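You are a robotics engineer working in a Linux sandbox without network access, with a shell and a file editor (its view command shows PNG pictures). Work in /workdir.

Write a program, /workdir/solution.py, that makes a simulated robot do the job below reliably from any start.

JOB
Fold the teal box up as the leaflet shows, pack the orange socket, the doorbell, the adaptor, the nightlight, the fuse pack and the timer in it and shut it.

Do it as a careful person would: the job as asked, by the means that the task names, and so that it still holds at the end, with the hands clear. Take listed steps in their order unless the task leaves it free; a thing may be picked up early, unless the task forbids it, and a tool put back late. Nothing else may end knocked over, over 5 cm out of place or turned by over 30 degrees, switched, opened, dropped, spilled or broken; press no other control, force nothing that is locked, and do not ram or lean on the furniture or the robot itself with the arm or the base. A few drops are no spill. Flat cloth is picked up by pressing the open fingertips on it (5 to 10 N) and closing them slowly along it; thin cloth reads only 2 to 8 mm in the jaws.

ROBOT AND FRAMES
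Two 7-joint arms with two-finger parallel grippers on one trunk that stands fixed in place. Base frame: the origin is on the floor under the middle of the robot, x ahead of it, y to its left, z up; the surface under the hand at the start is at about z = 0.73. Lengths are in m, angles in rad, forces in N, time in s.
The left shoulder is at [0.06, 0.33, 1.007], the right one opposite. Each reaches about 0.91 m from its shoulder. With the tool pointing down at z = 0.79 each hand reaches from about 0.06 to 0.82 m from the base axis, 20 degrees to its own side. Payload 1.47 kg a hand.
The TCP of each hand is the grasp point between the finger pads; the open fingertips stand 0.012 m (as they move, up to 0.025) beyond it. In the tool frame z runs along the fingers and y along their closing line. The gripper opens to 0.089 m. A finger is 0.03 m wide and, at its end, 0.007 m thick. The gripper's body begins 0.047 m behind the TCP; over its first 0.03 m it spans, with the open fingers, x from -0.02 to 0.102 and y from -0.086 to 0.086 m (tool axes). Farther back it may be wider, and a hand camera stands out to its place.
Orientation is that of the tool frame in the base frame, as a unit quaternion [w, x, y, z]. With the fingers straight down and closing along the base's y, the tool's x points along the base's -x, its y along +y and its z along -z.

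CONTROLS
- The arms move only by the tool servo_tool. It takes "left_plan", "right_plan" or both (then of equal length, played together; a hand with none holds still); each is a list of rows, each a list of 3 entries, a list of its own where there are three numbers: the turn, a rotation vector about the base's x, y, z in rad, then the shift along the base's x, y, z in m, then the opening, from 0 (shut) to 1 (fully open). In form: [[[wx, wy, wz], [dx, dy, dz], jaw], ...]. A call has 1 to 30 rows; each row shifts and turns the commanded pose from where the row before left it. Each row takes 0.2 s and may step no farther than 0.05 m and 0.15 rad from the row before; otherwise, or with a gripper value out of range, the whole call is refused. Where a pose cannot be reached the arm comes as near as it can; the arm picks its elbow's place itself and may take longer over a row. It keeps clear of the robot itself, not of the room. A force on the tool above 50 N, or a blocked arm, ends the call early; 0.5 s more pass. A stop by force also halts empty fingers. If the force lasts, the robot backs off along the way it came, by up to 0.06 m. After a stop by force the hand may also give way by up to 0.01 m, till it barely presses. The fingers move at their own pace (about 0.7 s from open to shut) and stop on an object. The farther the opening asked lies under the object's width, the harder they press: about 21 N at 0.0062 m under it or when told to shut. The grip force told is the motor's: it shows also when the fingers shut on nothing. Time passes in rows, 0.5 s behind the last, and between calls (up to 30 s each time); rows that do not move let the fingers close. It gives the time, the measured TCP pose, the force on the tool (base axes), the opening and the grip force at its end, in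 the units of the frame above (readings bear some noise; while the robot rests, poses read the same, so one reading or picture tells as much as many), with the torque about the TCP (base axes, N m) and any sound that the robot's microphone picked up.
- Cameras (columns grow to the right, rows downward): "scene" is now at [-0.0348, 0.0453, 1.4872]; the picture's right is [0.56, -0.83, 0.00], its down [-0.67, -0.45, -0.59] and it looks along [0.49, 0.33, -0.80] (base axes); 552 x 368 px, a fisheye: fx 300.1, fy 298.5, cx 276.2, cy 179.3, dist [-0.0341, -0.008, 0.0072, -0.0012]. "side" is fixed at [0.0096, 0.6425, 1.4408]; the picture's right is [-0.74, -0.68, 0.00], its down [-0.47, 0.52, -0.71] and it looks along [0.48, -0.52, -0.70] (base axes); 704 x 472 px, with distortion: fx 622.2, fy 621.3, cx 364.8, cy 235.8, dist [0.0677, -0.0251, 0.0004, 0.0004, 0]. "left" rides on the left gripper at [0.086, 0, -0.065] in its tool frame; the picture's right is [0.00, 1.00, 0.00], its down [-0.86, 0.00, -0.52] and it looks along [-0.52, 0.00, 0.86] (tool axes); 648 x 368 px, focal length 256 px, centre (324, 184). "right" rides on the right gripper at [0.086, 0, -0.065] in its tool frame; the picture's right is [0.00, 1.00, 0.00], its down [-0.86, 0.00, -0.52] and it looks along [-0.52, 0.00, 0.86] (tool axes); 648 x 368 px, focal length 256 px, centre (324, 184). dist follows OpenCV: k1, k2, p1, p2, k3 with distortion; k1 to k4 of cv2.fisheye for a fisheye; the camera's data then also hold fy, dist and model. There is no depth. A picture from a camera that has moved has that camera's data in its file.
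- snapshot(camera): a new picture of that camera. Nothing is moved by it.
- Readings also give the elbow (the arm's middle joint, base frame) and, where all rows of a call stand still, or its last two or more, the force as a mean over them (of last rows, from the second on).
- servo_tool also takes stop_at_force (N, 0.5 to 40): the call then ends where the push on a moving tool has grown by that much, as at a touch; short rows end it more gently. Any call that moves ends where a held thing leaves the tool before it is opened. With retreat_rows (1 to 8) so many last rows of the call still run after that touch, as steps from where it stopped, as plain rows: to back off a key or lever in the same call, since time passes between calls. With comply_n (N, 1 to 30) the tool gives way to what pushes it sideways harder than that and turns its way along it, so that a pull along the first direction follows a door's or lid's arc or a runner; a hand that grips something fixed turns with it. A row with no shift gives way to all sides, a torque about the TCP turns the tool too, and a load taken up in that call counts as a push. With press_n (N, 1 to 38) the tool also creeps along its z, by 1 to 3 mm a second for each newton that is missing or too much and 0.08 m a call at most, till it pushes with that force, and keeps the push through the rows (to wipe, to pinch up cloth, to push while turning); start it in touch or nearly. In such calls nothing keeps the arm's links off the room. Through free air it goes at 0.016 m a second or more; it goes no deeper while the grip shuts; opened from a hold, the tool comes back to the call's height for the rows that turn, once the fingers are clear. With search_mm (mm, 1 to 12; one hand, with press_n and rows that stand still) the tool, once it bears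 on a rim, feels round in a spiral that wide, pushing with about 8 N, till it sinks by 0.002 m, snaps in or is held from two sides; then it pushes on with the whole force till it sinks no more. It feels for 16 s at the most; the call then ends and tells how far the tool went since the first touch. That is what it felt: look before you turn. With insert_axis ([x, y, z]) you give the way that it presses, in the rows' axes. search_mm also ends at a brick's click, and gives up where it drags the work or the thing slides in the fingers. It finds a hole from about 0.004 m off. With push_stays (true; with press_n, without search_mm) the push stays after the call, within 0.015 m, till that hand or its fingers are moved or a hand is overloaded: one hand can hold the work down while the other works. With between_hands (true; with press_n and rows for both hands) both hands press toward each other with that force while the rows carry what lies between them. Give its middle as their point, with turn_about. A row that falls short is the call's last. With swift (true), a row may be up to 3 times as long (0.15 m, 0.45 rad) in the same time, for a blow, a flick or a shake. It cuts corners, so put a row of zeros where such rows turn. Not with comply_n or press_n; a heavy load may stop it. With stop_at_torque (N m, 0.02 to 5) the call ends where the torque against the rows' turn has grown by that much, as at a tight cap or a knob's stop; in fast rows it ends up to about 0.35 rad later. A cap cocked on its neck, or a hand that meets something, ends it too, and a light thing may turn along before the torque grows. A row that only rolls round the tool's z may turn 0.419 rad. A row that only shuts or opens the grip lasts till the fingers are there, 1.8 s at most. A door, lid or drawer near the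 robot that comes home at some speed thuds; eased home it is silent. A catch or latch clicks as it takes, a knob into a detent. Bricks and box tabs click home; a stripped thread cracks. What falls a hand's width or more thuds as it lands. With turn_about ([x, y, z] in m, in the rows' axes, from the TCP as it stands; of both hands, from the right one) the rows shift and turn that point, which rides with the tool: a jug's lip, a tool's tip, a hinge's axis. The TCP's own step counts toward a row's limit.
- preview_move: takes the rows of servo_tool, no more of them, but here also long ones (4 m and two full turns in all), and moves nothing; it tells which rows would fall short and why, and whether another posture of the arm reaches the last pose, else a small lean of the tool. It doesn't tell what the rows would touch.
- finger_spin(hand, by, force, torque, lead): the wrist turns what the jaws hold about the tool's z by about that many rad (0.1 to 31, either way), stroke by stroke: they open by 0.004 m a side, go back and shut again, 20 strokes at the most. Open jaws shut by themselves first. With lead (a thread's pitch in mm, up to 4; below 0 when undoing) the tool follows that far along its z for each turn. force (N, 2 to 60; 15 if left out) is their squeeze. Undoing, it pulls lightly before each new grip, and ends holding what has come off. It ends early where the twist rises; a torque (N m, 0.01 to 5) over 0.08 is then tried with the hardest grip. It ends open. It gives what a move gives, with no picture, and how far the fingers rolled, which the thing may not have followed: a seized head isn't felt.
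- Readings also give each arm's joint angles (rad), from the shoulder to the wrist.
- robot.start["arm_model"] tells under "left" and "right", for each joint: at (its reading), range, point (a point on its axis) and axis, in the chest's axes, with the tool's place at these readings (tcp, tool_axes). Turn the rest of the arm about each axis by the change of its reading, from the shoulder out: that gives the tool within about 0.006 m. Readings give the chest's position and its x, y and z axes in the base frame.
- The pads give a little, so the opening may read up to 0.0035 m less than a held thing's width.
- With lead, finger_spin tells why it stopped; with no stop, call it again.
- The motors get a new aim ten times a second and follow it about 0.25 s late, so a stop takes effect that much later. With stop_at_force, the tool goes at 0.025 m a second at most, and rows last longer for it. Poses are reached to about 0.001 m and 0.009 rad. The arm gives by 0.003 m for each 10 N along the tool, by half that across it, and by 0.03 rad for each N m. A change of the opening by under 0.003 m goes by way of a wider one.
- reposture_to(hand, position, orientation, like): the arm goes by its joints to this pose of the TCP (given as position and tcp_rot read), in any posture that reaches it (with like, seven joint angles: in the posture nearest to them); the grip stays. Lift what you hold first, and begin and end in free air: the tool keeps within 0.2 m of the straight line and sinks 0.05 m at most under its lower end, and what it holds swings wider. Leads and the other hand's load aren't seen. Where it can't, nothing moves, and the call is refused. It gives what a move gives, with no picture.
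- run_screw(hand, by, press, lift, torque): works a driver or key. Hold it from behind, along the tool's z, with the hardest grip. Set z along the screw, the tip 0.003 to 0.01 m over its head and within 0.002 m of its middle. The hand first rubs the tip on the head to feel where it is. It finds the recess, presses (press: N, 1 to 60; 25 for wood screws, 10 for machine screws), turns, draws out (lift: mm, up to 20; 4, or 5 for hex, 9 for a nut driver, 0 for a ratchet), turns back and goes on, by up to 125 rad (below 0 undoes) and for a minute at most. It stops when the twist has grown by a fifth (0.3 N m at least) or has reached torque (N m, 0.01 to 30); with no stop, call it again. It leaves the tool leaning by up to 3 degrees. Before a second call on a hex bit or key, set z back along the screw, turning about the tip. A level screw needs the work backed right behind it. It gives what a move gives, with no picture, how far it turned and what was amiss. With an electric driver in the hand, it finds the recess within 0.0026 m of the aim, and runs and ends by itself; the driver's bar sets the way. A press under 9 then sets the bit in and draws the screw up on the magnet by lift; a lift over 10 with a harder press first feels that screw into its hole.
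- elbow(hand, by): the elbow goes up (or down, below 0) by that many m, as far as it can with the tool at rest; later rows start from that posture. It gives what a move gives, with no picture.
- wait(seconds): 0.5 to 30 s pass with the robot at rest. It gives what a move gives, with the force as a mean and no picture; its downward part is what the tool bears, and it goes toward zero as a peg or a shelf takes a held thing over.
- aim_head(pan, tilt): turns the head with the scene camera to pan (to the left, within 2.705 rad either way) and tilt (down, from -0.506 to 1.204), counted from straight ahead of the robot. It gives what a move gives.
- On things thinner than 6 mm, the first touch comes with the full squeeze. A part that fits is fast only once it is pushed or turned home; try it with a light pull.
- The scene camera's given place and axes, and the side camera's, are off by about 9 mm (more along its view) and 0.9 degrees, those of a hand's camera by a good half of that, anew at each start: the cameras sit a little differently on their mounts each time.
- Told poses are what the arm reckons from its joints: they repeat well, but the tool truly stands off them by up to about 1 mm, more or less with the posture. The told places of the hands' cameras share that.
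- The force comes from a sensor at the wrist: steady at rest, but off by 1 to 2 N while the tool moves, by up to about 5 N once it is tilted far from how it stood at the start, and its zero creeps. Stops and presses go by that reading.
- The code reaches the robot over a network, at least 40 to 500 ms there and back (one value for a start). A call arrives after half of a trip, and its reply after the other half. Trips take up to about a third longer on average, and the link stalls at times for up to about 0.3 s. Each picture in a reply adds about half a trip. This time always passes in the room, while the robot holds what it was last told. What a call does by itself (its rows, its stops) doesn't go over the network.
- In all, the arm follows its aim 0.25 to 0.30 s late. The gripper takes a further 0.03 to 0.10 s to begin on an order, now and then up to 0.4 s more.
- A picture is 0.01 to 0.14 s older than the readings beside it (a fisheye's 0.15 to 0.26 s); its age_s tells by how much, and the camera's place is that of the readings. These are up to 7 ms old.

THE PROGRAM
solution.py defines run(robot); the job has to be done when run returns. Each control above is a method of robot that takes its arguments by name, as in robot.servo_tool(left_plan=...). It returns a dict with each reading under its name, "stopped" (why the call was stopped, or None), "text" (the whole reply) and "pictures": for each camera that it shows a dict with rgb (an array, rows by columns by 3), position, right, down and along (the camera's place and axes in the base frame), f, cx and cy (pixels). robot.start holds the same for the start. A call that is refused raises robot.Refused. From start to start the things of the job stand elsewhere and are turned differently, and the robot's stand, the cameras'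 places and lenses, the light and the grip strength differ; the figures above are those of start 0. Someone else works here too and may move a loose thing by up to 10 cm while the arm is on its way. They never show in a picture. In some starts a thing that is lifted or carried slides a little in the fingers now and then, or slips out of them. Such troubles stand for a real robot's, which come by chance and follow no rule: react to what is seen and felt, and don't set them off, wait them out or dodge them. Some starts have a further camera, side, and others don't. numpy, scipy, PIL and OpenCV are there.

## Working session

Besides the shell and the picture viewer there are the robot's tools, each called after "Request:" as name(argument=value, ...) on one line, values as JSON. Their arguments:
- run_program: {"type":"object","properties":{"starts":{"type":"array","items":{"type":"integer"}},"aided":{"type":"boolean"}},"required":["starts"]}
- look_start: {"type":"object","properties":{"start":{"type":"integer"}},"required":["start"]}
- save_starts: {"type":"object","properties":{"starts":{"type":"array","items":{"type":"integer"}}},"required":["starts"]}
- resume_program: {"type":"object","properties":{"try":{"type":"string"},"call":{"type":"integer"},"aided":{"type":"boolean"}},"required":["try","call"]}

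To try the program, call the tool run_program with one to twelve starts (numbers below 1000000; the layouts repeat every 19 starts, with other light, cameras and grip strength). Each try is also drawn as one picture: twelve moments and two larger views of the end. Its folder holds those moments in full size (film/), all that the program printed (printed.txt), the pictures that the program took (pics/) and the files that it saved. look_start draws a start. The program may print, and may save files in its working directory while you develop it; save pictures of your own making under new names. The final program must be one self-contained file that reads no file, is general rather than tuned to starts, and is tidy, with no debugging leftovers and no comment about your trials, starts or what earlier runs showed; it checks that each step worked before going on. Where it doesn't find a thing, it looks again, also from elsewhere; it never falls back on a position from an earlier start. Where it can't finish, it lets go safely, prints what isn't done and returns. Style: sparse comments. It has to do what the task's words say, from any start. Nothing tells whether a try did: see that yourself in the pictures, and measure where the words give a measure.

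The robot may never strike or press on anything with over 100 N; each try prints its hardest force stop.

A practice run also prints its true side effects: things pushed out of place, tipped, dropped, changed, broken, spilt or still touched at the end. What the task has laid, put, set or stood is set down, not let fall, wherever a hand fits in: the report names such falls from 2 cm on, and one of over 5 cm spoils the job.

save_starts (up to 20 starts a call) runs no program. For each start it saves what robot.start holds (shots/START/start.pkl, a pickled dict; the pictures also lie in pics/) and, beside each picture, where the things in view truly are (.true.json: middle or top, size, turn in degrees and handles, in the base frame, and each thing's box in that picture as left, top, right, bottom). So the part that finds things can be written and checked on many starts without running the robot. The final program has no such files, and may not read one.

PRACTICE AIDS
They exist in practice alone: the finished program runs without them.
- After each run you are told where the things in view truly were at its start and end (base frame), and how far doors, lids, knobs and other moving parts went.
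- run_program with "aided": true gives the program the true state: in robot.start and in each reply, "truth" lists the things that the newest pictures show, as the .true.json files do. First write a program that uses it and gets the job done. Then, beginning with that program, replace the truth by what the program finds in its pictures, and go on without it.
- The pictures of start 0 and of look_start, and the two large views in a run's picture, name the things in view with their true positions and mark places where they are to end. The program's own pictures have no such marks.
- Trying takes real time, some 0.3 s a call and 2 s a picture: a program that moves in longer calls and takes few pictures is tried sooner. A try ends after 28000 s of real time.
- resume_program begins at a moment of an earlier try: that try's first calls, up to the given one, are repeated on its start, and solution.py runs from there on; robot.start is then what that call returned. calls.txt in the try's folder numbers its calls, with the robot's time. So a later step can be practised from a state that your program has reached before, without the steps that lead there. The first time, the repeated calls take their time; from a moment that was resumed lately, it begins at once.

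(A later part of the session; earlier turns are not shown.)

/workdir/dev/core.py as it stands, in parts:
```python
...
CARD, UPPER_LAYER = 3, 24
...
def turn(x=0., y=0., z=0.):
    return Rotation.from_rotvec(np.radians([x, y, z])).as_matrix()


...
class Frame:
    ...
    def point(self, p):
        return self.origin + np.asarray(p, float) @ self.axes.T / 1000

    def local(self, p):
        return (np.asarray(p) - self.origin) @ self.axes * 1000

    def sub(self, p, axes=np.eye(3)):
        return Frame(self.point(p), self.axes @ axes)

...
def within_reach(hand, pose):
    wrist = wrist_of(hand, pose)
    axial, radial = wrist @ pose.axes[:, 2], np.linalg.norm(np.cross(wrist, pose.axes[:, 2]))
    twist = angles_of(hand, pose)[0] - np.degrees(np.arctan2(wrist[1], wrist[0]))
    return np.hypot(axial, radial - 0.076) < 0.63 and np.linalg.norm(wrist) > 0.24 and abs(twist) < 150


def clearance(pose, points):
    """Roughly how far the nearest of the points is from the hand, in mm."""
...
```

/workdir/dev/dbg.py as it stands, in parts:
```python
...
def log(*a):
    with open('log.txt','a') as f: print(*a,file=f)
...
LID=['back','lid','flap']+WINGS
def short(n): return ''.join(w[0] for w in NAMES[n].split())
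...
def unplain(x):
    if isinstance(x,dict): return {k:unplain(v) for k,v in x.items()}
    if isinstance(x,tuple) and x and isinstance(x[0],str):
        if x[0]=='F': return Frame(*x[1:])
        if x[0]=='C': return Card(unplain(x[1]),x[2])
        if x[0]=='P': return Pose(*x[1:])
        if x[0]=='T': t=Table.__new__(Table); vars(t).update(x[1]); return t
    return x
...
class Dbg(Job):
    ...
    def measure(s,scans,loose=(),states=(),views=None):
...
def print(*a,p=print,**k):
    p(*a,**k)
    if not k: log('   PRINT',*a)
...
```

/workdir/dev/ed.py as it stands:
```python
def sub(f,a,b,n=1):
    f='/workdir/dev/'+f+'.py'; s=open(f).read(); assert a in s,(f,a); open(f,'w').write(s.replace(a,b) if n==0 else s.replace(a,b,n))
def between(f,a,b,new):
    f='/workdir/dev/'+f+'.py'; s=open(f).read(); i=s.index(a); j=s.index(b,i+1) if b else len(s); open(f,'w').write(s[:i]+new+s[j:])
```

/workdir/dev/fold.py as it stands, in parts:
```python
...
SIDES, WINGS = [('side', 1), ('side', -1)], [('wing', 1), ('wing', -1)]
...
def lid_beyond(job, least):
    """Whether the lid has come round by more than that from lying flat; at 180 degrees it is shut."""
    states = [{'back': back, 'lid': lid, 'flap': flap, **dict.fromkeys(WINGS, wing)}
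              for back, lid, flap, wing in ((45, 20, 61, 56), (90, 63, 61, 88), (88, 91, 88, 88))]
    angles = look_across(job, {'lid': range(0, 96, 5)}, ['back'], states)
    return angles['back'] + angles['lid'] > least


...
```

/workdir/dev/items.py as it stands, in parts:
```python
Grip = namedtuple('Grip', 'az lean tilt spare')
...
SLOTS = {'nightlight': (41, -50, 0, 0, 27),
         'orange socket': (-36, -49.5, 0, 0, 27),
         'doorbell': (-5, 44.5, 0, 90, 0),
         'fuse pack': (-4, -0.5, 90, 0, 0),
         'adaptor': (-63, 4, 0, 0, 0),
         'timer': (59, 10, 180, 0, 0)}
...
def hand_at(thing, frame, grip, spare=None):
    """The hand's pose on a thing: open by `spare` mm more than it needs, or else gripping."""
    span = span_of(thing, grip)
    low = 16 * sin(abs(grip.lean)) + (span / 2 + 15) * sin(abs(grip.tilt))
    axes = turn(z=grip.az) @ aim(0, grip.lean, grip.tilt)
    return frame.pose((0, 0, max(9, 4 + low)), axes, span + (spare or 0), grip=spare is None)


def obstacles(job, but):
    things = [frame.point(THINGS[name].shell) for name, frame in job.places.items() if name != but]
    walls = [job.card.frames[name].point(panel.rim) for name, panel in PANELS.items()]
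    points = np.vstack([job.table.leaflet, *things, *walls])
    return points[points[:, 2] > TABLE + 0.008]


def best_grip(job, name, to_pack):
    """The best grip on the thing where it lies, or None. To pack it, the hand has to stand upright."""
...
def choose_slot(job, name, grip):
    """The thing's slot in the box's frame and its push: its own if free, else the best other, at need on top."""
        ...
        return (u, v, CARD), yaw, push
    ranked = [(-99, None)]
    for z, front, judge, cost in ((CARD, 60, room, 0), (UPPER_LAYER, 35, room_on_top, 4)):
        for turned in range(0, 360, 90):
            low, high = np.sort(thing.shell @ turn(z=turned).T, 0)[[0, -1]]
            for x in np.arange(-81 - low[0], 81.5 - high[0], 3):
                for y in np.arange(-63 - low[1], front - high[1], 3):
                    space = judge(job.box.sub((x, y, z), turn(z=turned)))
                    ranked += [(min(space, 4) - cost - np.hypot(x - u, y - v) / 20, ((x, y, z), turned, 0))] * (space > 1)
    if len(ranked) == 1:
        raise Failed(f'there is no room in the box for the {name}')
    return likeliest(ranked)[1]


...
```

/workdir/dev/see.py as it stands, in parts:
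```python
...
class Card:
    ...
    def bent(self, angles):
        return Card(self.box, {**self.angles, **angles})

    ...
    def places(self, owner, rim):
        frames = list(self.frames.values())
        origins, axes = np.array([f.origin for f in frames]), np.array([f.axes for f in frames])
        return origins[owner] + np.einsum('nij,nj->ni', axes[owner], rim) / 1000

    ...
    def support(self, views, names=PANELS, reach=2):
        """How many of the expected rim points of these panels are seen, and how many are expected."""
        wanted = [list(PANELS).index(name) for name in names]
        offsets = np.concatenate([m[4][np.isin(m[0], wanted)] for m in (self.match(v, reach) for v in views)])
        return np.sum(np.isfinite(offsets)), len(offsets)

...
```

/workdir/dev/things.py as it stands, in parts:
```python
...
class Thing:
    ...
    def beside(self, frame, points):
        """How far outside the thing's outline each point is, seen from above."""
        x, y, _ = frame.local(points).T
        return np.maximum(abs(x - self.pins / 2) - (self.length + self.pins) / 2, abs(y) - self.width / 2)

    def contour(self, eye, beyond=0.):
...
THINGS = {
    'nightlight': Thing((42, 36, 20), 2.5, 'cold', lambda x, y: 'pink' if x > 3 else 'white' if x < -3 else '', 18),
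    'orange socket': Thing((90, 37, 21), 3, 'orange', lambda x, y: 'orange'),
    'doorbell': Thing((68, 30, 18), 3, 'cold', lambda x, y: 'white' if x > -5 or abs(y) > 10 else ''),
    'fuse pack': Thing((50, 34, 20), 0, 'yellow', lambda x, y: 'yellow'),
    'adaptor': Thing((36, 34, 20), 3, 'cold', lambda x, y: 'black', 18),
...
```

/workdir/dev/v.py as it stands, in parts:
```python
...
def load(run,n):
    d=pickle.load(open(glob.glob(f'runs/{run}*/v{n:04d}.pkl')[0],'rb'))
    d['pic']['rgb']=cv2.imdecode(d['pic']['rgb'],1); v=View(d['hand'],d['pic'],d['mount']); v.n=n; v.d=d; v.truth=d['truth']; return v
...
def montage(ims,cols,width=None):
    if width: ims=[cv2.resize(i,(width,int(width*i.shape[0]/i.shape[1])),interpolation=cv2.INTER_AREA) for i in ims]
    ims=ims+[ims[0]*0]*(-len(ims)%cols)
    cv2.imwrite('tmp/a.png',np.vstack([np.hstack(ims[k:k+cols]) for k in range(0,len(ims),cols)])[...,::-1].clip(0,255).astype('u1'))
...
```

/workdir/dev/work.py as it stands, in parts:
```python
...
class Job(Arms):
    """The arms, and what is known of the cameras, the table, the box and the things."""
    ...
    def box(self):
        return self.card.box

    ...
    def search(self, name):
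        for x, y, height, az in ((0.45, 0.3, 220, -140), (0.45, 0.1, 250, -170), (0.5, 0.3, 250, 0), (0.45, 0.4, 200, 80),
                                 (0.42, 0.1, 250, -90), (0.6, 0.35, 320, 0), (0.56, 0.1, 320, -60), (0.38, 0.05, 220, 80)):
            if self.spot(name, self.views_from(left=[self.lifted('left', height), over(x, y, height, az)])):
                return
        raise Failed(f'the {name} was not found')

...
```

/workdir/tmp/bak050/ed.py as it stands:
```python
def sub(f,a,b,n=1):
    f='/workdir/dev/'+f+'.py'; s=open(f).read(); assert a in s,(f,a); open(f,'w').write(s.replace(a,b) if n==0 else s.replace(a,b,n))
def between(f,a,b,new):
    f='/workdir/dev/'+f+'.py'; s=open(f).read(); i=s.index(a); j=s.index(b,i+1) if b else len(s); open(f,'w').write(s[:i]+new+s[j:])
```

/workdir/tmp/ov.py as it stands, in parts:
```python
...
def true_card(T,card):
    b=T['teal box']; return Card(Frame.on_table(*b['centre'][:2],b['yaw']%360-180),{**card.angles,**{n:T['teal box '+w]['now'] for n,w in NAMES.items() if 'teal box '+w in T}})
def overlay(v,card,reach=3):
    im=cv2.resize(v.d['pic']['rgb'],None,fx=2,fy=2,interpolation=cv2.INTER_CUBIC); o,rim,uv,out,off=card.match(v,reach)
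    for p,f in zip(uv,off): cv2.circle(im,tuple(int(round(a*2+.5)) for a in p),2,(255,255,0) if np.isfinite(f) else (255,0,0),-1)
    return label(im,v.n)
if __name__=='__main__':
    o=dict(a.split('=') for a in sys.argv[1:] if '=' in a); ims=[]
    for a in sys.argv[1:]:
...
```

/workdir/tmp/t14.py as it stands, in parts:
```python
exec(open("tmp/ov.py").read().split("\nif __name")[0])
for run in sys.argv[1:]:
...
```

```bash
cd /workdir; cat tmp/ov.py; cat > tmp/t20.py <<'EOF'
exec(open("tmp/ov.py").read().split("\nif __name")[0])
import time
st=unplain(pickle.load(open('runs/050_start57/state12.pkl','rb')))
print(st.keys(), st['card'].box.origin, st['card'].box.yaw)
j=Job.__new__(Job); vars(j).update(st); j.packed=[]
for name,(u,v,yaw,az,push) in SLOTS.items():
    g=best_grip(j,name,True)
    for grip in (g, g._replace(az=g.az+180 if g.az<180 else g.az-180)):
        t=time.time(); thing=THINGS[name]
        r=choose_slot(j,name,grip)
        own=j.box.sub((u,v,CARD),turn(z=yaw)); around=obstacles(j,name)
        pose=hand_at(thing,own.sub((0,push,0)),grip,4)
        ly=[thing.beside(own,j.places[o].point(np.vstack([THINGS[o].top,THINGS[o].shell]))).min().round(1) for o in j.packed]
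        print(name,grip,r,'clear',clearance(pose,around).round(1),'reach',within_reach('left',pose),ly,round(time.time()-t,1))
    j.places[name]=j.box.sub((u,v,CARD),turn(z=yaw)); j.packed.append(name)
EOF
python3 tmp/t20.py
```

```text
sys_argv=None; exec(open("dev/v.py").read().split("if __na"+"me__")[0])
def true_card(T,card):
    b=T['teal box']; return Card(Frame.on_table(*b['centre'][:2],b['yaw']%360-180),{**card.angles,**{n:T['teal box '+w]['now'] for n,w in NAMES.items() if 'teal box '+w in T}})
def overlay(v,card,reach=3):
    im=cv2.resize(v.d['pic']['rgb'],None,fx=2,fy=2,interpolation=cv2.INTER_CUBIC); o,rim,uv,out,off=card.match(v,reach)
    for p,f in zip(uv,off): cv2.circle(im,tuple(int(round(a*2+.5)) for a in p),2,(255,255,0) if np.isfinite(f) else (255,0,0),-1)
    return label(im,v.n)
if __name__=='__main__':
    o=dict(a.split('=') for a in sys.argv[1:] if '=' in a); ims=[]
    for a in sys.argv[1:]:
        if '=' not in a:
            run,ns=a.split(':')
            for n in ns.split(','):
                v=load(run,int(n)); c=unplain(v.d['card']); ims.append(overlay(v,true_card(v.truth,c) if v.truth and o.get('t','1')=='1' else c))
    montage(ims,int(o.get('c',2)),int(o.get('w',760)))
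dict_keys(['clicks', 'at', 'mounts', 'card', 'table', 'places', 'packed', 'step', 'fresh', 'calls', 'start']) [ 0.3 -0.   0.7] 89.56228479306768Traceback (most recent call last):
  File "/workdir/tmp/t20.py", line 8, in <module>
    for grip in (g, g._replace(az=g.az+180 if g.az<180 else g.az-180)):
                    ^^^^^^^^^^
AttributeError: 'NoneType' object has no attribute '_replace'
```

```bash
cd /workdir; grep '==' runs/050_start57/log.txt; cat > tmp/t21.py <<'EOF'
exec(open("tmp/ov.py").read().split("\nif __name")[0])
for k in (10,11,12):
    st=unplain(pickle.load(open(f'runs/050_start57/state{k}.pkl','rb')))
    j=Job.__new__(Job); vars(j).update(st)
    print(k,j.packed,{n:(f.origin*1000).round() for n,f in j.places.items()})
    print([best_grip(j,n,True) for n in SLOTS])
EOF
python3 tmp/t21.py
```

```text
== 0 look over the table call 0 t 0
== 1 clear a space call 21 t 41
== 2 slide the blank there call 72 t 134
== 3 lift the side walls call 84 t 155
== 4 fold the side walls up call 104 t 183
== 5 fold the ears in call 114 t 235
== 6 fold and lock the front wall call 153 t 351
== 7 fold the back wall up call 184 t 415
== 8 fold the wings of the lid call 205 t 487
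== 9 fold the flap call 241 t 588
== 10 turn the box call 260 t 634
== 11 pack the things call 272 t 664
== 12 lower the lid call 412 t 893
== 13 tuck the flap in call 428 t 947
== END 451 1034.2
10 [] {'nightlight': array([387., 371., 730.]), 'orange socket': array([310., 410., 730.]), 'doorbell': array([415., 275., 730.]), 'fuse pack': array([640., 290., 730.]), 'adaptor': array([506., 374., 730.]), 'timer': array([535., 290., 730.])}
[Grip(az=0, lean=0, tilt=0, spare=12), Grip(az=180, lean=0, tilt=0, spare=12), Grip(az=90, lean=0, tilt=0, spare=12), Grip(az=0, lean=0, tilt=0, spare=12), Grip(az=180, lean=0, tilt=0, spare=12), Grip(az=0, lean=0, tilt=0, spare=12)]
11 [] {'nightlight': array([387., 371., 730.]), 'orange socket': array([310., 410., 730.]), 'doorbell': array([415., 275., 730.]), 'fuse pack': array([640., 290., 730.]), 'adaptor': array([506., 374., 730.]), 'timer': array([535., 290., 730.])}
[Grip(az=0, lean=0, tilt=0, spare=12), Grip(az=180, lean=0, tilt=0, spare=12), Grip(az=90, lean=0, tilt=0, spare=12), Grip(az=0, lean=0, tilt=0, spare=12), Grip(az=180, lean=0, tilt=0, spare=12), Grip(az=0, lean=0, tilt=0, spare=12)]
12 ['nightlight', 'orange socket', 'doorbell', 'fuse pack', 'adaptor', 'timer'] {'nightlight': array([377.,  39., 733.]), 'orange socket': array([376., -38., 733.]), 'doorbell': array([283.,  -6., 733.]), 'fuse pack': array([327.,  -5., 733.]), 'adaptor': array([322., -64., 733.]), 'timer': array([317.,  58., 733.])}
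[None, None, None, None, Grip(az=180, lean=0, tilt=0, spare=6), Grip(az=0, lean=0, tilt=0, spare=12)]
```

```bash
cd /workdir; sed -i 's/state12/state11/' tmp/t20.py; python3 tmp/t20.py
```

```text
dict_keys(['clicks', 'at', 'mounts', 'card', 'table', 'places', 'packed', 'step', 'fresh', 'calls', 'start']) [ 0.3 -0.   0.7] 89.4255828419311
nightlight Grip(az=0, lean=0, tilt=0, spare=12) ((41, -50, 3), 0, 27) clear 1.0 reach True [] 0.0
nightlight Grip(az=180, lean=0, tilt=0, spare=12) ((41, -50, 3), 0, 27) clear 1.0 reach True [] 0.0
orange socket Grip(az=180, lean=0, tilt=0, spare=12) ((-36, -49.5, 3), 0, 27) clear 0.1 reach True [np.float64(11.0)] 0.0
orange socket Grip(az=0, lean=0, tilt=0, spare=12) ((-36, -49.5, 3), 0, 27) clear 0.1 reach True [np.float64(11.0)] 0.0
doorbell Grip(az=90, lean=0, tilt=0, spare=12) ((-5, 44.5, 3), 0, 0) clear 7.4 reach True [np.float64(61.5), np.float64(60.5)] 0.0
doorbell Grip(az=270, lean=0, tilt=0, spare=12) ((-5, 44.5, 3), 0, 0) clear 7.4 reach True [np.float64(61.5), np.float64(60.5)] 0.0
fuse pack Grip(az=0, lean=0, tilt=0, spare=12) ((-4, -0.5, 3), 90, 0) clear 14.0 reach True [np.float64(10.5), np.float64(5.5), np.float64(5.0)] 0.0
fuse pack Grip(az=180, lean=0, tilt=0, spare=12) ((-4, -0.5, 3), 90, 0) clear 14.0 reach True [np.float64(10.5), np.float64(5.5), np.float64(5.0)] 0.0
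adaptor Grip(az=180, lean=0, tilt=0, spare=12) ((-63, 4, 3), 0, 0) clear 3.7 reach True [np.float64(47.0), np.float64(18.0), np.float64(8.5), np.float64(6.0)] 0.0
adaptor Grip(az=0, lean=0, tilt=0, spare=12) ((-63, 4, 3), 0, 0) clear 3.7 reach True [np.float64(47.0), np.float64(18.0), np.float64(8.5), np.float64(6.0)] 0.0Traceback (most recent call last):
  File "/workdir/tmp/t20.py", line 10, in <module>
    r=choose_slot(j,name,grip)
  File "<string>", line 1063, in choose_slot
TypeError: can't multiply sequence by non-int of type 'numpy.bool'
```

```bash
cd /workdir; python3 - <<'EOF'
exec(open('dev/ed.py').read())
sub('items',"""                    ranked += [(min(space, 4) - cost - np.hypot(x - u, y - v) / 20, ((x, y, z), turned, 0))] * (space > 1)
""","""                    if space > 1:
                        ranked.append((min(space, 4) - cost - np.hypot(x - u, y - v) / 20, ((x, y, z), turned, 0)))
""")
EOF
python3 tmp/t20.py | tail -3
```

```text
adaptor Grip(az=0, lean=0, tilt=0, spare=12) ((-63, 4, 3), 0, 0) clear 3.7 reach True [np.float64(47.0), np.float64(18.0), np.float64(8.5), np.float64(6.0)] 0.0
timer Grip(az=0, lean=0, tilt=0, spare=12) ((np.float64(1.0), np.float64(10.0), 24), 0, 0) clear 6.2 reach True [np.float64(20.0), np.float64(19.0), np.float64(-2.5), np.float64(6.0), np.float64(46.0)] 1.2
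timer Grip(az=180, lean=0, tilt=0, spare=12) ((np.float64(1.0), np.float64(10.0), 24), 0, 0) clear 6.2 reach True [np.float64(20.0), np.float64(19.0), np.float64(-2.5), np.float64(6.0), np.float64(46.0)] 1.1
```

```bash
cd /workdir; python3 - <<'EOF'
exec(open('dev/ed.py').read())
sub('things',"""        return np.maximum(abs(x - self.pins / 2) - (self.length + self.pins) / 2, abs(y) - self.width / 2)
""","""        return np.minimum(np.maximum(abs(x) - self.length / 2, abs(y) - self.width / 2),
                          np.maximum(abs(x - self.pins) - self.length / 2, abs(y) - 12))
""")
EOF
python3 tmp/t20.py | tail -3
cat > tmp/t22.py <<'EOF'
exec(open("tmp/ov.py").read().split("\nif __name")[0])
import time
st=unplain(pickle.load(open('runs/050_start57/state11.pkl','rb')))
rng=np.random.default_rng(0); names=list(SLOTS)
for trial in range(10):
    j=Job.__new__(Job); vars(j).update(st); j.places=dict(st['places']); j.packed=[]
    k=trial%5; out=[]
    for i,name in enumerate(names):
        u,v,yaw,az,push=SLOTS[name]; g=Grip(az,0,0,12)
        if i==k:
            for _ in range(200):
                f=j.box.sub((u+rng.normal()*15,v+push+rng.normal()*15,CARD),turn(z=yaw+rng.normal()*25)); sh=j.box.local(f.point(THINGS[name].shell))
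                if abs(sh[:,0]).max()<85 and abs(sh[:,1]).max()<66 and all(THINGS[name].beside(f,j.places[o].point(THINGS[o].shell)).min()>0 for o in j.packed): break
            out.append(f'{name}: fell at {j.box.local(f.origin).round()}')
        else:
            try: p,y,_=choose_slot(j,name,g)
            except Failed as e: out.append(str(e)); break
            f=j.box.sub(p,turn(z=y))
            if (p[0],p[1])!=(u,v): out.append(f'{name}: {np.array(p)} {y}')
        j.places[name]=f; j.packed.append(name)
    print(out)
EOF
python3 tmp/t22.py
```

```text
adaptor Grip(az=0, lean=0, tilt=0, spare=12) ((-63, 4, 3), 0, 0) clear 3.7 reach True [np.float64(47.0), np.float64(18.0), np.float64(11.0), np.float64(6.0)] 0.0
timer Grip(az=0, lean=0, tilt=0, spare=12) ((59, 10, 3), 180, 0) clear 6.2 reach True [np.float64(20.0), np.float64(28.0), np.float64(7.5), np.float64(6.0), np.float64(46.0)] 0.0
timer Grip(az=180, lean=0, tilt=0, spare=12) ((59, 10, 3), 180, 0) clear 6.2 reach True [np.float64(20.0), np.float64(28.0), np.float64(7.5), np.float64(6.0), np.float64(46.0)] 0.0
['nightlight: fell at [ 43. -25.   3.]', 'fuse pack: [-16.  -2.   3.] 90', 'adaptor: [-24.  -4.  24.] 0', 'timer: [ 58. -17.  24.] 180']
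['orange socket: fell at [-34. -31.   3.]', 'fuse pack: [49.  5.  3.] 0', 'adaptor: [-54. -25.  24.] 0', 'timer: [58. 10. 24.] 180']
['doorbell: fell at [-24.  35.   3.]', 'fuse pack: [32. -2.  3.] 90', 'adaptor: [-52. -42.  24.] 90', 'timer: [37. 10. 24.] 0']
['fuse pack: fell at [-19.  -4.   3.]', 'adaptor: [41. -9.  3.] 90', 'timer: [46. -5. 24.] 180']
['adaptor: fell at [-61.   3.   3.]']
['nightlight: fell at [ 20. -25.   3.]', 'orange socket: [-41.5 -18.    3. ] 90', 'fuse pack: [-11. -22.  24.] 0', 'adaptor: [63.  8.  3.] 180', 'timer: [58. 10. 24.] 180']
['orange socket: fell at [-31.  -3.   3.]', 'fuse pack: [49.  5.  3.] 0', 'adaptor: [-63.   5.  24.] 0', 'timer: [58. 10. 24.] 180']
['doorbell: fell at [-7. 32.  3.]', 'fuse pack: [35. -2.  3.] 90', 'adaptor: [-52. -42.  24.] 90', 'timer: [40. 10. 24.] 0']
['fuse pack: fell at [-8.  1.  3.]', 'adaptor: [57.  5.  3.] 180', 'timer: [58. 10. 24.] 180']
['adaptor: fell at [-58.   2.   3.]']
```

```bash
cd /workdir; cat > tmp/t23.py <<'EOF'
exec(open("tmp/ov.py").read().split("\nif __name")[0])
import time
def check(run,n,prior):
    m=pickle.load(open(glob.glob(f'runs/{run}*/m{int(n):04d}.pkl')[0],'rb')); views=[load(run,k) for k in m['views']]
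    j=Job.__new__(Job); j.card=unplain(m['card']).bent(prior); j.places={}; j.packed=[]
    j.look=lambda poses,scans,loose,states: j.measure(scans,loose,states,views); t=time.time()
    try: lid_beyond(j,135)
    except Failed as e: print(e)
    c=true_card(views[1].truth,j.card)
    print(run,n,' '.join(f'{short(k)}={j.card.angles[k]:.0f}/{c.angles[k]:.0f}' for k in LID), j.card.support(views),c.box.local(j.box.origin).round(1),round(time.time()-t))
for d in sorted(glob.glob('runs/050_*')):
    run=os.path.basename(d); ms=sorted(int(f[-8:-4]) for f in glob.glob(d+'/m0*.pkl'))
    L=open(d+'/log.txt').read()
    if '== 12' not in L: continue
    c=int(re.search(r'== 12 .*call (\d+)',L).group(1))
    for k,n in enumerate(x for x in ms if x>c):
        check(run,n,{'back':44,'lid':7,'flap':61,**dict.fromkeys(WINGS,55)} if k==0 else {'back':90,'lid':63,'flap':61,**dict.fromkeys(WINGS,88)})
EOF
time python3 tmp/t23.py
```

```text
050_start57 427 bw=90/68 l=67/66 lf=88/60 llw=88/88 rlw=88/87 (np.int64(398), 439) [ 0.5 -0.6  0. ] 3
050_start57 450 bw=86/87 l=94/92 lf=61/87 llw=88/88 rlw=88/88 (np.int64(457), 483) [0.2 0.4 0. ] 3
050_start58 401 bw=45/69 l=22/20 lf=61/61 llw=56/56 rlw=56/57 (np.int64(414), 506) [ 0.3 -1.3  0. ] 9
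050_start58 421 bw=34/33 l=15/16 lf=61/62 llw=56/56 rlw=56/57 (np.int64(475), 577) [-0.9 -0.   0. ] 4
050_start59 442 bw=92/68 l=65/66 lf=61/61 llw=88/88 rlw=88/87 (np.int64(436), 508) [-0.4 -1.9  0. ] 3
050_start59 463 bw=89/87 l=91/92 lf=61/87 llw=88/88 rlw=88/88 (np.int64(452), 494) [-0.1 -1.2  0. ] 3
050_start60 449 bw=90/69 l=65/63 lf=61/61 llw=88/87 rlw=88/87 (np.int64(434), 490) [0.1 0.9 0. ] 3
050_start60 470 bw=87/88 l=93/92 lf=61/88 llw=88/88 rlw=88/88 (np.int64(455), 478) [0.8 0.8 0. ] 3
050_start64 390 bw=91/68 l=66/65 lf=61/62 llw=88/87 rlw=88/87 (np.int64(448), 525) [ 0.3 -0.8  0. ] 3
050_start64 411 bw=88/88 l=92/92 lf=61/88 llw=88/88 rlw=88/88 (np.int64(483), 515) [-0.8 -1.   0. ] 3
050_start66 378 bw=90/69 l=64/63 lf=88/61 llw=88/88 rlw=88/87 (np.int64(389), 423) [-0.8 -0.4  0. ] 3
050_start66 398 bw=87/88 l=93/92 lf=61/88 llw=88/88 rlw=88/88 (np.int64(452), 495) [-0.5  0.5  0. ] 3
050_start69 406 bw=91/69 l=63/63 lf=61/60 llw=88/87 rlw=88/87 (np.int64(449), 537) [ 0.7 -0.2  0. ] 3
050_start69 427 bw=87/88 l=93/92 lf=61/87 llw=88/88 rlw=88/88 (np.int64(447), 483) [-0.2  0.5  0. ] 3
050_start70 423 bw=91/68 l=62/62 lf=61/61 llw=88/87 rlw=88/87 (np.int64(399), 425) [-0.3  0.8  0. ] 3
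050_start70 443 bw=86/87 l=94/92 lf=61/87 llw=88/88 rlw=88/88 (np.int64(486), 506) [0.4 1.6 0. ] 3
050_start72 436 bw=91/68 l=65/65 lf=61/61 llw=88/87 rlw=88/87 (np.int64(450), 517) [-0.7 -0.4  0. ] 3
050_start72 457 bw=87/87 l=92/93 lf=88/87 llw=88/88 rlw=88/88 (np.int64(422), 477) [-0.6  0.   0. ] 3
050_start73 467 bw=47/68 l=18/20 lf=61/61 llw=56/56 rlw=56/56 (np.int64(400), 528) [-0.9 -0.7  0. ] 14
050_start75 416 bw=91/68 l=65/65 lf=61/60 llw=88/87 rlw=88/87 (np.int64(454), 476) [ 0.8 -0.2  0. ] 3
050_start75 437 bw=87/87 l=93/92 lf=61/87 llw=88/88 rlw=88/88 (np.int64(443), 470) [ 1.1 -0.   0. ] 3
real	1m25.631s
user	1m22.172s
sys	0m1.191s
```

```bash
cd /workdir; dev/mk && wc -l solution.py
```

```text
1696 solution.py
```

Request:
run_program(starts=[58,68], aided=true)

```text
start 58: the program ran to its end; ended at 791 s after 295 calls; force stops 0; side effects: none; picture: runs/055_start58/film.png
truly, at the start (base frame, m): teal box middle [0.466, -0.062, 0.731], turned -180.0 degrees; orange socket middle [0.256, 0.146, 0.74], turned 95.0 degrees; teal box inside top [0.466, -0.063, 0.733], turned -180.0 degrees; doorbell middle [0.585, 0.171, 0.74], turned -174.0 degrees; adaptor middle [0.315, 0.355, 0.74], turned 157.0 degrees; nightlight middle [0.612, 0.281, 0.74], turned -26.0 degrees; fuse pack middle [0.395, 0.261, 0.74], turned -86.0 degrees; timer middle [0.385, 0.185, 0.74], turned -177.0 degrees; teal box front wall middle [0.466, 0.037, 0.731], turned to -0.0 degrees (shut 90.0, open 0.0); teal box wall top middle [0.466, 0.065, 0.731], turned to -0.0 degrees (shut 90.0, open 0.0); teal box inner wall middle [0.466, 0.092, 0.731], turned to -0.0 degrees (shut 90.0, open 0.0); teal box right front ear middle [0.35, 0.038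, 0.731], turned to -0.0 degrees (shut 90.0, open 0.0); teal box left front ear middle [0.582, 0.039, 0.731], turned to -0.0 degrees (shut 90.0, open 0.0); teal box right side middle [0.35, -0.062, 0.731], turned to 0.0 degrees (shut 90.0, open 0.0); teal box left side middle [0.582, -0.061, 0.731], turned to 0.0 degrees (shut 90.0, open 0.0); teal box back wall middle [0.467, -0.16, 0.731], turned to -0.0 degrees (shut 90.0, open 0.0)
truly, at the end (base frame, m): teal box middle [0.417, 0.0, 0.731], turned 177.0 degrees; orange socket middle [0.401, 0.365, 0.74], turned 90.0 degrees; teal box inside top [0.417, -0.002, 0.733], turned 177.0 degrees; doorbell middle [0.7, 0.277, 0.74], turned 89.0 degrees; adaptor middle [0.315, 0.355, 0.74], turned 157.0 degrees; nightlight middle [0.612, 0.281, 0.74], turned -26.0 degrees; fuse pack middle [0.395, 0.261, 0.74], turned -86.0 degrees; timer middle [0.485, 0.28, 0.74], turned -135.0 degrees; teal box wall top middle [0.421, 0.071, 0.781], turned to 81.8 degrees (shut 90.0, open 0.0); teal box lid flap middle [0.406, -0.211, 0.869], turned to 70.0 degrees (shut 90.0, open 0.0); teal box inner wall middle [0.421, 0.067, 0.757], turned to 97.3 degrees (shut 90.0, open 0.0); teal box front wall middle [0.421, 0.074, 0.756], turned to 89.5 degrees (shut 90.0, open 0.0); teal box left side middle [0.509, -0.005, 0.756], turned to 89.6 degrees (shut 90.0, open 0.0); teal box right side middle [0.326, 0.004, 0.756], turned to 88.9 degrees (shut 90.0, open 0.0); teal box left lid wing middle [0.507, -0.164, 0.818], turned to 54.9 degrees (shut 90.0, open 0.0); teal box lid middle [0.409, -0.166, 0.805], turned to 6.8 degrees (shut 90.0, open 0.0)
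truly, parts that move: teal box front wall turns from 90 (shut) to 0 (open) degrees: -0 at the start, -0 to 91 on the way, 89.5 at the end; teal box wall top turns from 90 (shut) to 0 (open) degrees: -0 at the start, -0 to 98.1 on the way, 81.8 at the end; teal box inner wall turns from 90 (shut) to 0 (open) degrees: -0 at the start, -0 to 109.5 on the way, 97.3 at the end; teal box right front ear turns from 90 (shut) to 0 (open) degrees: -0 at the start, -4.2 to 146.3 on the way, 89.6 at the end; teal box left front ear turns from 90 (shut) to 0 (open) degrees: -0 at the start, -1 to 147.3 on the way, 89.6 at the end; teal box right side turns from 90 (shut) to 0 (open) degrees: 0 at the start, 0 to 137.6 on the way, 88.9 at the end; teal box left side turns from 90 (shut) to 0 (open) degrees: 0 at the start, 0 to 135.1 on the way, 89.6 at the end; teal box back wall turns from 90 (shut) to 0 (open) degrees: -0 at the start, -0.4 to 0.1 on the way, -0 at the end

start 68: the program ran to its end; ended at 822 s after 343 calls; force stops 0; side effects: none; picture: runs/055_start68/film.png
truly, at the start (base frame, m): teal box middle [0.6, -0.181, 0.731], turned -177.0 degrees; orange socket middle [0.415, 0.0, 0.74], turned 177.0 degrees; teal box inside top [0.6, -0.183, 0.733], turned -177.0 degrees; doorbell middle [0.386, 0.141, 0.74], turned -140.0 degrees; adaptor middle [0.507, 0.117, 0.74], turned -179.0 degrees; nightlight middle [0.564, 0.226, 0.74], turned 164.0 degrees; fuse pack middle [0.462, 0.248, 0.74], turned -18.0 degrees; timer middle [0.645, 0.088, 0.74], turned 168.0 degrees; teal box right side middle [0.484, -0.186, 0.731], turned to 0.0 degrees (shut 90.0, open 0.0); teal box right front ear middle [0.48, -0.087, 0.731], turned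 to -0.0 degrees (shut 90.0, open 0.0); teal box right back ear middle [0.489, -0.285, 0.731], turned to 0.0 degrees (shut 90.0, open 0.0); teal box front wall middle [0.596, -0.082, 0.731], turned to -0.0 degrees (shut 90.0, open 0.0); teal box wall top middle [0.594, -0.055, 0.731], turned to -0.0 degrees (shut 90.0, open 0.0); teal box inner wall middle [0.593, -0.027, 0.731], turned to -0.0 degrees (shut 90.0, open 0.0); teal box back wall middle [0.605, -0.28, 0.731], turned to -0.0 degrees (shut 90.0, open 0.0); teal box right lid wing middle [0.504, -0.381, 0.731], turned to 0.0 degrees (shut 90.0, open 0.0)
truly, at the end (base frame, m): teal box middle [0.459, 0.002, 0.731], turned 179.0 degrees; orange socket middle [0.474, 0.35, 0.74], turned 135.0 degrees; teal box inside top [0.459, 0.0, 0.733], turned 179.0 degrees; doorbell middle [0.355, 0.276, 0.74], turned -90.0 degrees; adaptor middle [0.65, 0.281, 0.74], turned -135.0 degrees; nightlight middle [0.557, 0.275, 0.74], turned -90.0 degrees; fuse pack middle [0.43, 0.274, 0.74], turned 0.0 degrees; timer middle [0.706, 0.335, 0.74], turned -90.0 degrees; teal box wall top middle [0.46, 0.073, 0.781], turned to 82.7 degrees (shut 90.0, open 0.0); teal box lid flap middle [0.455, -0.207, 0.871], turned to 69.7 degrees (shut 90.0, open 0.0); teal box front wall middle [0.46, 0.076, 0.756], turned to 89.5 degrees (shut 90.0, open 0.0); teal box inner wall middle [0.46, 0.069, 0.757], turned to 96.4 degrees (shut 90.0, open 0.0); teal box right side middle [0.367, 0.004, 0.756], turned to 88.9 degrees (shut 90.0, open 0.0); teal box left side middle [0.55, 0.0, 0.756], turned to 89.5 degrees (shut 90.0, open 0.0); teal box left lid wing middle [0.553, -0.157, 0.82], turned to 55.4 degrees (shut 90.0, open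 0.0); teal box lid middle [0.456, -0.163, 0.806], turned to 6.2 degrees (shut 90.0, open 0.0)
truly, parts that move: teal box right side turns from 90 (shut) to 0 (open) degrees: 0 at the start, 0 to 136.3 on the way, 88.9 at the end; teal box right front ear turns from 90 (shut) to 0 (open) degrees: -0 at the start, -2.5 to 144.1 on the way, 89.6 at the end; teal box right back ear turns from 90 (shut) to 0 (open) degrees: 0 at the start, -2.6 to 160.6 on the way, 95.7 at the end; teal box front wall turns from 90 (shut) to 0 (open) degrees: -0 at the start, -0 to 90.7 on the way, 89.5 at the end; teal box wall top turns from 90 (shut) to 0 (open) degrees: -0 at the start, -0 to 97.4 on the way, 82.7 at the end; teal box inner wall turns from 90 (shut) to 0 (open) degrees: -0 at the start, -0 to 109.1 on the way, 96.4 at the end; teal box back wall turns from 90 (shut) to 0 (open) degrees: -0 at the start, -0.4 to 0.5 on the way, -0.1 at the end; teal box right lid wing turns from 90 (shut) to 0 (open) degrees: 0 at the start, -0.1 to 107.5 on the way, 54.9 at the end
```

```bash
cd /workdir; for s in 58 68; do grep -E 'FAILED|NOT DONE|LOST|MOVED|False|PRINT|^   fit|==' runs/055_start$s/log.txt | cut -c1-220 | tail -32; done
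```

```text
== 0 look over the table call 0 t 0
== 1 clear a space call 18 t 41
== 2 slide the blank there call 70 t 137
   fit 79 [421.5  -0.3] -0.2 sup((262), 318) 0s  err [1.5 0.7] -0.2 
== 3 lift the side walls call 79 t 156
   fit 99 [420.4   0.1] -0.2 sup((252), 253) 1s  err [1.4 1.1] -0.2 ls=17/17 rs=20/20
== 4 fold the side walls up call 99 t 187
   fit 108 [420.5  -0.4] -0.1 sup((172), 173) 2s  err [1.5 0.6] -0.1 ls=81/81 rs=83/83
== 5 fold the front ear on the far side in call 108 t 239
   fit 117 [420.2  -0.8] -0.1 sup((191), 201) 1s  err [1.2 0.2] -0.1 lfe=78/78
== 6 fold the front ear on the near side in call 117 t 262
   fit 126 [420.9  -0.9] -0.2 sup((205), 222) 1s  err [0.9 0.1] -0.2 rfe=78/77
== 7 fold the back ear on the far side in call 126 t 285
   fit 136 [421.6  -0.3] -0.6 sup((231), 247) 2s  err [1.6 0.7] -0.6 lbe=97/97
== 8 fold the back ear on the near side in call 136 t 324
   fit 146 [422.6   0.6] -1.0 sup((252), 274) 2s  err [1.6 0.7] 0.0 rbe=95/95
== 9 fold and lock the front wall call 146 t 364
   fit 174 [422.8  -0.1] -0.9 sup((404), 426) 2s  err [ 0.8 -0.1] 0.1 fw=92/90
== 10 fold the back wall up call 174 t 429
   fit 194 [423.7   0.6] -1.3 sup((488), 537) 2s  err [ 1.7 -0.4] -0.3 bw=44/44 l=8/7
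== 11 fold the wings of the lid call 194 t 506
   fit 225 [422.7   0.2] -1.6 sup((442), 553) 2s  err [ 1.8 -0.8] 0.4 llw=56/55 rlw=57/57
== 12 fold the flap call 225 t 606
   fit 240 [421.6  -0.4] -2.1 sup((409), 585) 1s  err [ 1.6 -0.4] -0.1 lf=38/61
   NOT DONE
   fit 255 [420.5  -0.7] -2.5 sup((385), 543) 1s  err [ 1.5 -0.6] -0.5 lf=29/64
   NOT DONE
   fit 270 [419.8  -1. ] -2.9 sup((380), 555) 1s  err [ 1.9 -0.9] 0.1 lf=24/68
   NOT DONE
   fit 285 [419.4  -1. ] -3.2 sup((352), 525) 1s  err [ 2.4 -0.8] -0.2 lf=17/70
   NOT DONE
== FAILED Failed('four attempts to fold the flap have failed')
== 0 look over the table call 0 t 0
== 1 clear a space call 19 t 34
== 2 slide the blank there call 115 t 194
   fit 127 [463.    0.4] -0.2 sup((270), 351) 0s  err [-0.   0.4] -0.2 
== 3 lift the side walls call 127 t 219
   fit 147 [460.6   0.1] 0.1 sup((249), 274) 1s  err [-0.4  0.1] 0.1 ls=17/17 rs=16/16
== 4 fold the side walls up call 147 t 247
   fit 156 [460.3   0.2] -0.2 sup((175), 197) 2s  err [0.3 0.2] -0.2 ls=82/82 rs=81/81
== 5 fold the front ear on the far side in call 156 t 297
   fit 165 [459.    0.4] -0.3 sup((200), 230) 1s  err [-1.   0.4] -0.3 lfe=76/76
== 6 fold the front ear on the near side in call 165 t 319
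   fit 174 [459.2  -1.5] -0.5 sup((223), 256) 2s  err [0.2 0.5] -0.5 rfe=76/76
== 7 fold the back ear on the far side in call 174 t 341
   fit 184 [458.9  -1.2] -0.6 sup((254), 283) 2s  err [-0.1 -0.2] -0.6 lbe=95/97
== 8 fold the back ear on the near side in call 184 t 378
   fit 194 [459.1  -0.8] -1.0 sup((271), 308) 2s  err [0.1 0.2] -0.0 rbe=93/96
== 9 fold and lock the front wall call 194 t 415
   fit 222 [458.3  -1.7] -0.9 sup((385), 422) 2s  err [ 0.3 -0.7] 0.1 fw=93/90
== 10 fold the back wall up call 222 t 477
   fit 241 [458.5  -1.1] -1.0 sup((475), 537) 2s  err [ 0.5 -1.1] -0.0 bw=44/44 l=7/7
== 11 fold the wings of the lid call 241 t 549
   fit 273 [458.6  -0.9] -1.0 sup((474), 538) 2s  err [-0.4 -0.9] -0.0 llw=56/56 rlw=54/54
== 12 fold the flap call 273 t 647
   fit 287 [458.1  -1.3] -1.3 sup((401), 589) 1s  err [ 0.1 -1.3] -0.3 lf=37/61
   NOT DONE
   fit 303 [458.3  -0.7] -1.1 sup((382), 564) 1s  err [ 0.3 -0.7] -0.1 lf=29/65
   NOT DONE
   fit 318 [458.6   0.5] -1.1 sup((389), 573) 1s  err [-0.4 -0.5] -0.1 lf=20/67
   NOT DONE
   fit 333 [458.4   1.7] -1.1 sup((378), 570) 2s  err [-0.6 -0.3] -0.1 lf=21/70
   NOT DONE
== FAILED Failed('four attempts to fold the flap have failed')
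```

```bash
cd /workdir; python3 tmp/ov.py 055_start58:239,240 055_start68:286,287 w=900
```

```text
(no output)
```

View /workdir/tmp/a.png

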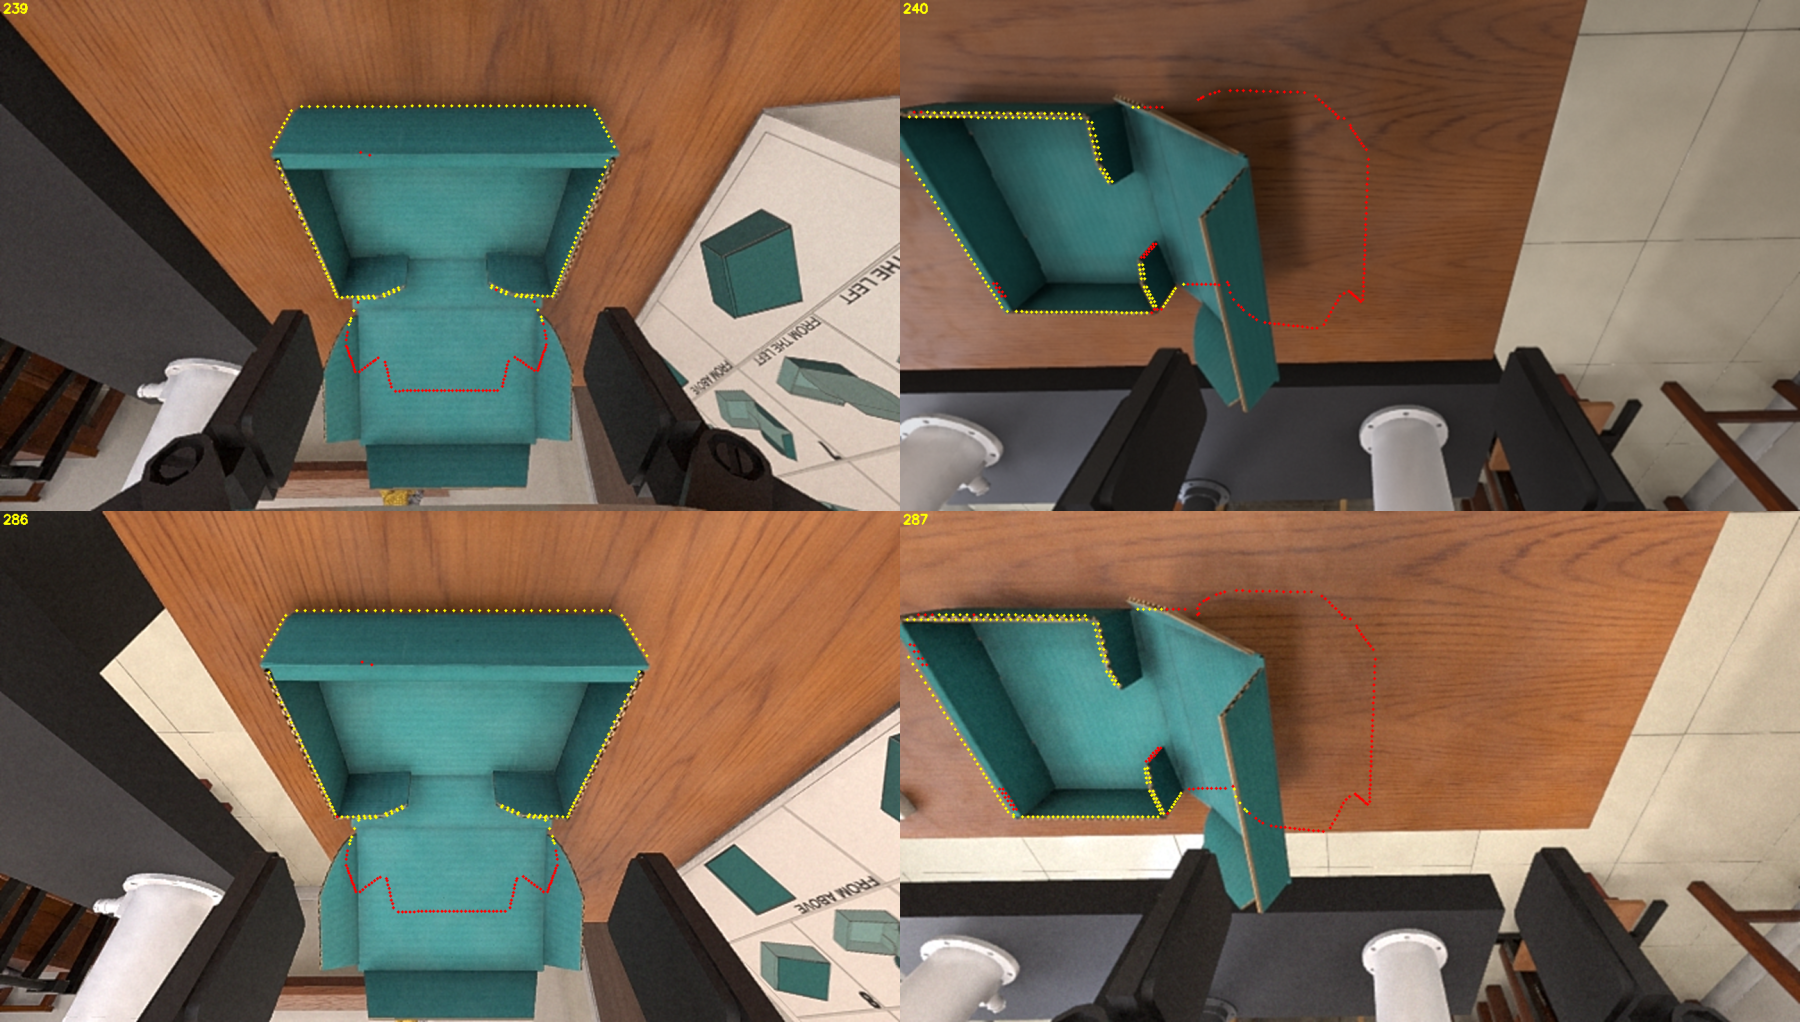

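```bash
cd /workdir; cat > tmp/t11.py <<'EOF'
exec(open("tmp/ov.py").read().split("\nif __name")[0])
ims=[]
for a in sys.argv[1:]:
  if ':' not in a: continue
  run,ns=a.split(':')
  for n in ns.split(','):
    m=pickle.load(open(glob.glob(f'runs/{run}*/m{int(n):04d}.pkl')[0],'rb')); views=[load(run,k) for k in m['views']]
    j=Job.__new__(Job); j.card=unplain(m['card']); j.places={}; j.packed=[]
    exec(os.environ.get('X',''))
    try: j.measure(m['scans'],m['loose'],m.get('states',()),views)
    except Failed as e: print(e)
    print({short(k):round(float(a)) for k,a in j.card.angles.items() if a}, j.card.support(views))
    ims+=[overlay(v,j.card,2) for v in views]
montage(ims,2,int(os.environ.get('W',800)))
EOF
X="m['loose']=['back','lid']" python3 tmp/t11.py 055_start58:240,255,285 055_start68:287,303,333; python3 tmp/t11.py 055_start58:240;  grep -n "measure\|def look_at\|look_at_lid" tmp/bak050/fold.py
```

```text
{'fw': 92, 'wt': 82, 'iw': 97, 'bw': 38, 'l': 10, 'lf': 60, 'ls': 91, 'llw': 56, 'lfe': 89, 'lbe': 100, 'rs': 89, 'rlw': 57, 'rfe': 89, 'rbe': 96} (np.int64(543), 594)
{'fw': 92, 'wt': 82, 'iw': 97, 'bw': 33, 'l': 15, 'lf': 54, 'ls': 91, 'llw': 56, 'lfe': 89, 'lbe': 100, 'rs': 89, 'rlw': 57, 'rfe': 89, 'rbe': 96} (np.int64(483), 608)
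{'fw': 92, 'wt': 82, 'iw': 97, 'bw': 40, 'l': 11, 'lf': 18, 'ls': 91, 'llw': 56, 'lfe': 89, 'lbe': 100, 'rs': 89, 'rlw': 57, 'rfe': 89, 'rbe': 96} (np.int64(389), 565)
{'fw': 93, 'wt': 82, 'iw': 97, 'bw': 38, 'l': 9, 'lf': 60, 'ls': 91, 'llw': 56, 'lfe': 89, 'lbe': 97, 'rs': 90, 'rlw': 54, 'rfe': 89, 'rbe': 96} (np.int64(525), 586)
{'fw': 93, 'wt': 82, 'iw': 97, 'bw': 36, 'l': 10, 'lf': 63, 'ls': 91, 'llw': 56, 'lfe': 89, 'lbe': 97, 'rs': 90, 'rlw': 54, 'rfe': 89, 'rbe': 96} (np.int64(557), 627)
{'fw': 93, 'wt': 82, 'iw': 97, 'bw': 40, 'l': 13, 'lf': 21, 'ls': 91, 'llw': 56, 'lfe': 89, 'lbe': 97, 'rs': 90, 'rlw': 54, 'rfe': 89, 'rbe': 96} (np.int64(382), 554)
{'fw': 92, 'wt': 82, 'iw': 97, 'bw': 44, 'l': 8, 'lf': 38, 'ls': 91, 'llw': 56, 'lfe': 89, 'lbe': 100, 'rs': 89, 'rlw': 57, 'rfe': 89, 'rbe': 96} (np.int64(409), 585)
54:        return (job.measured(HAND[s]).p[2] - pad(s, 0, 0).p[2]) * 1000
180:def look_at_tray(job, scans):
185:def look_at_lid(job, scans):
235:    return look_at_lid(job, {'back': range(0, 71, 4), 'lid': range(-4, 41, 4)})['back'] > 30
275:    angles = look_at_lid(job, dict.fromkeys(WINGS, range(0, 91, 6)))
294:    return look_at_lid(job, {'flap': range(0, 91, 6)})['flap'] > 40
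```

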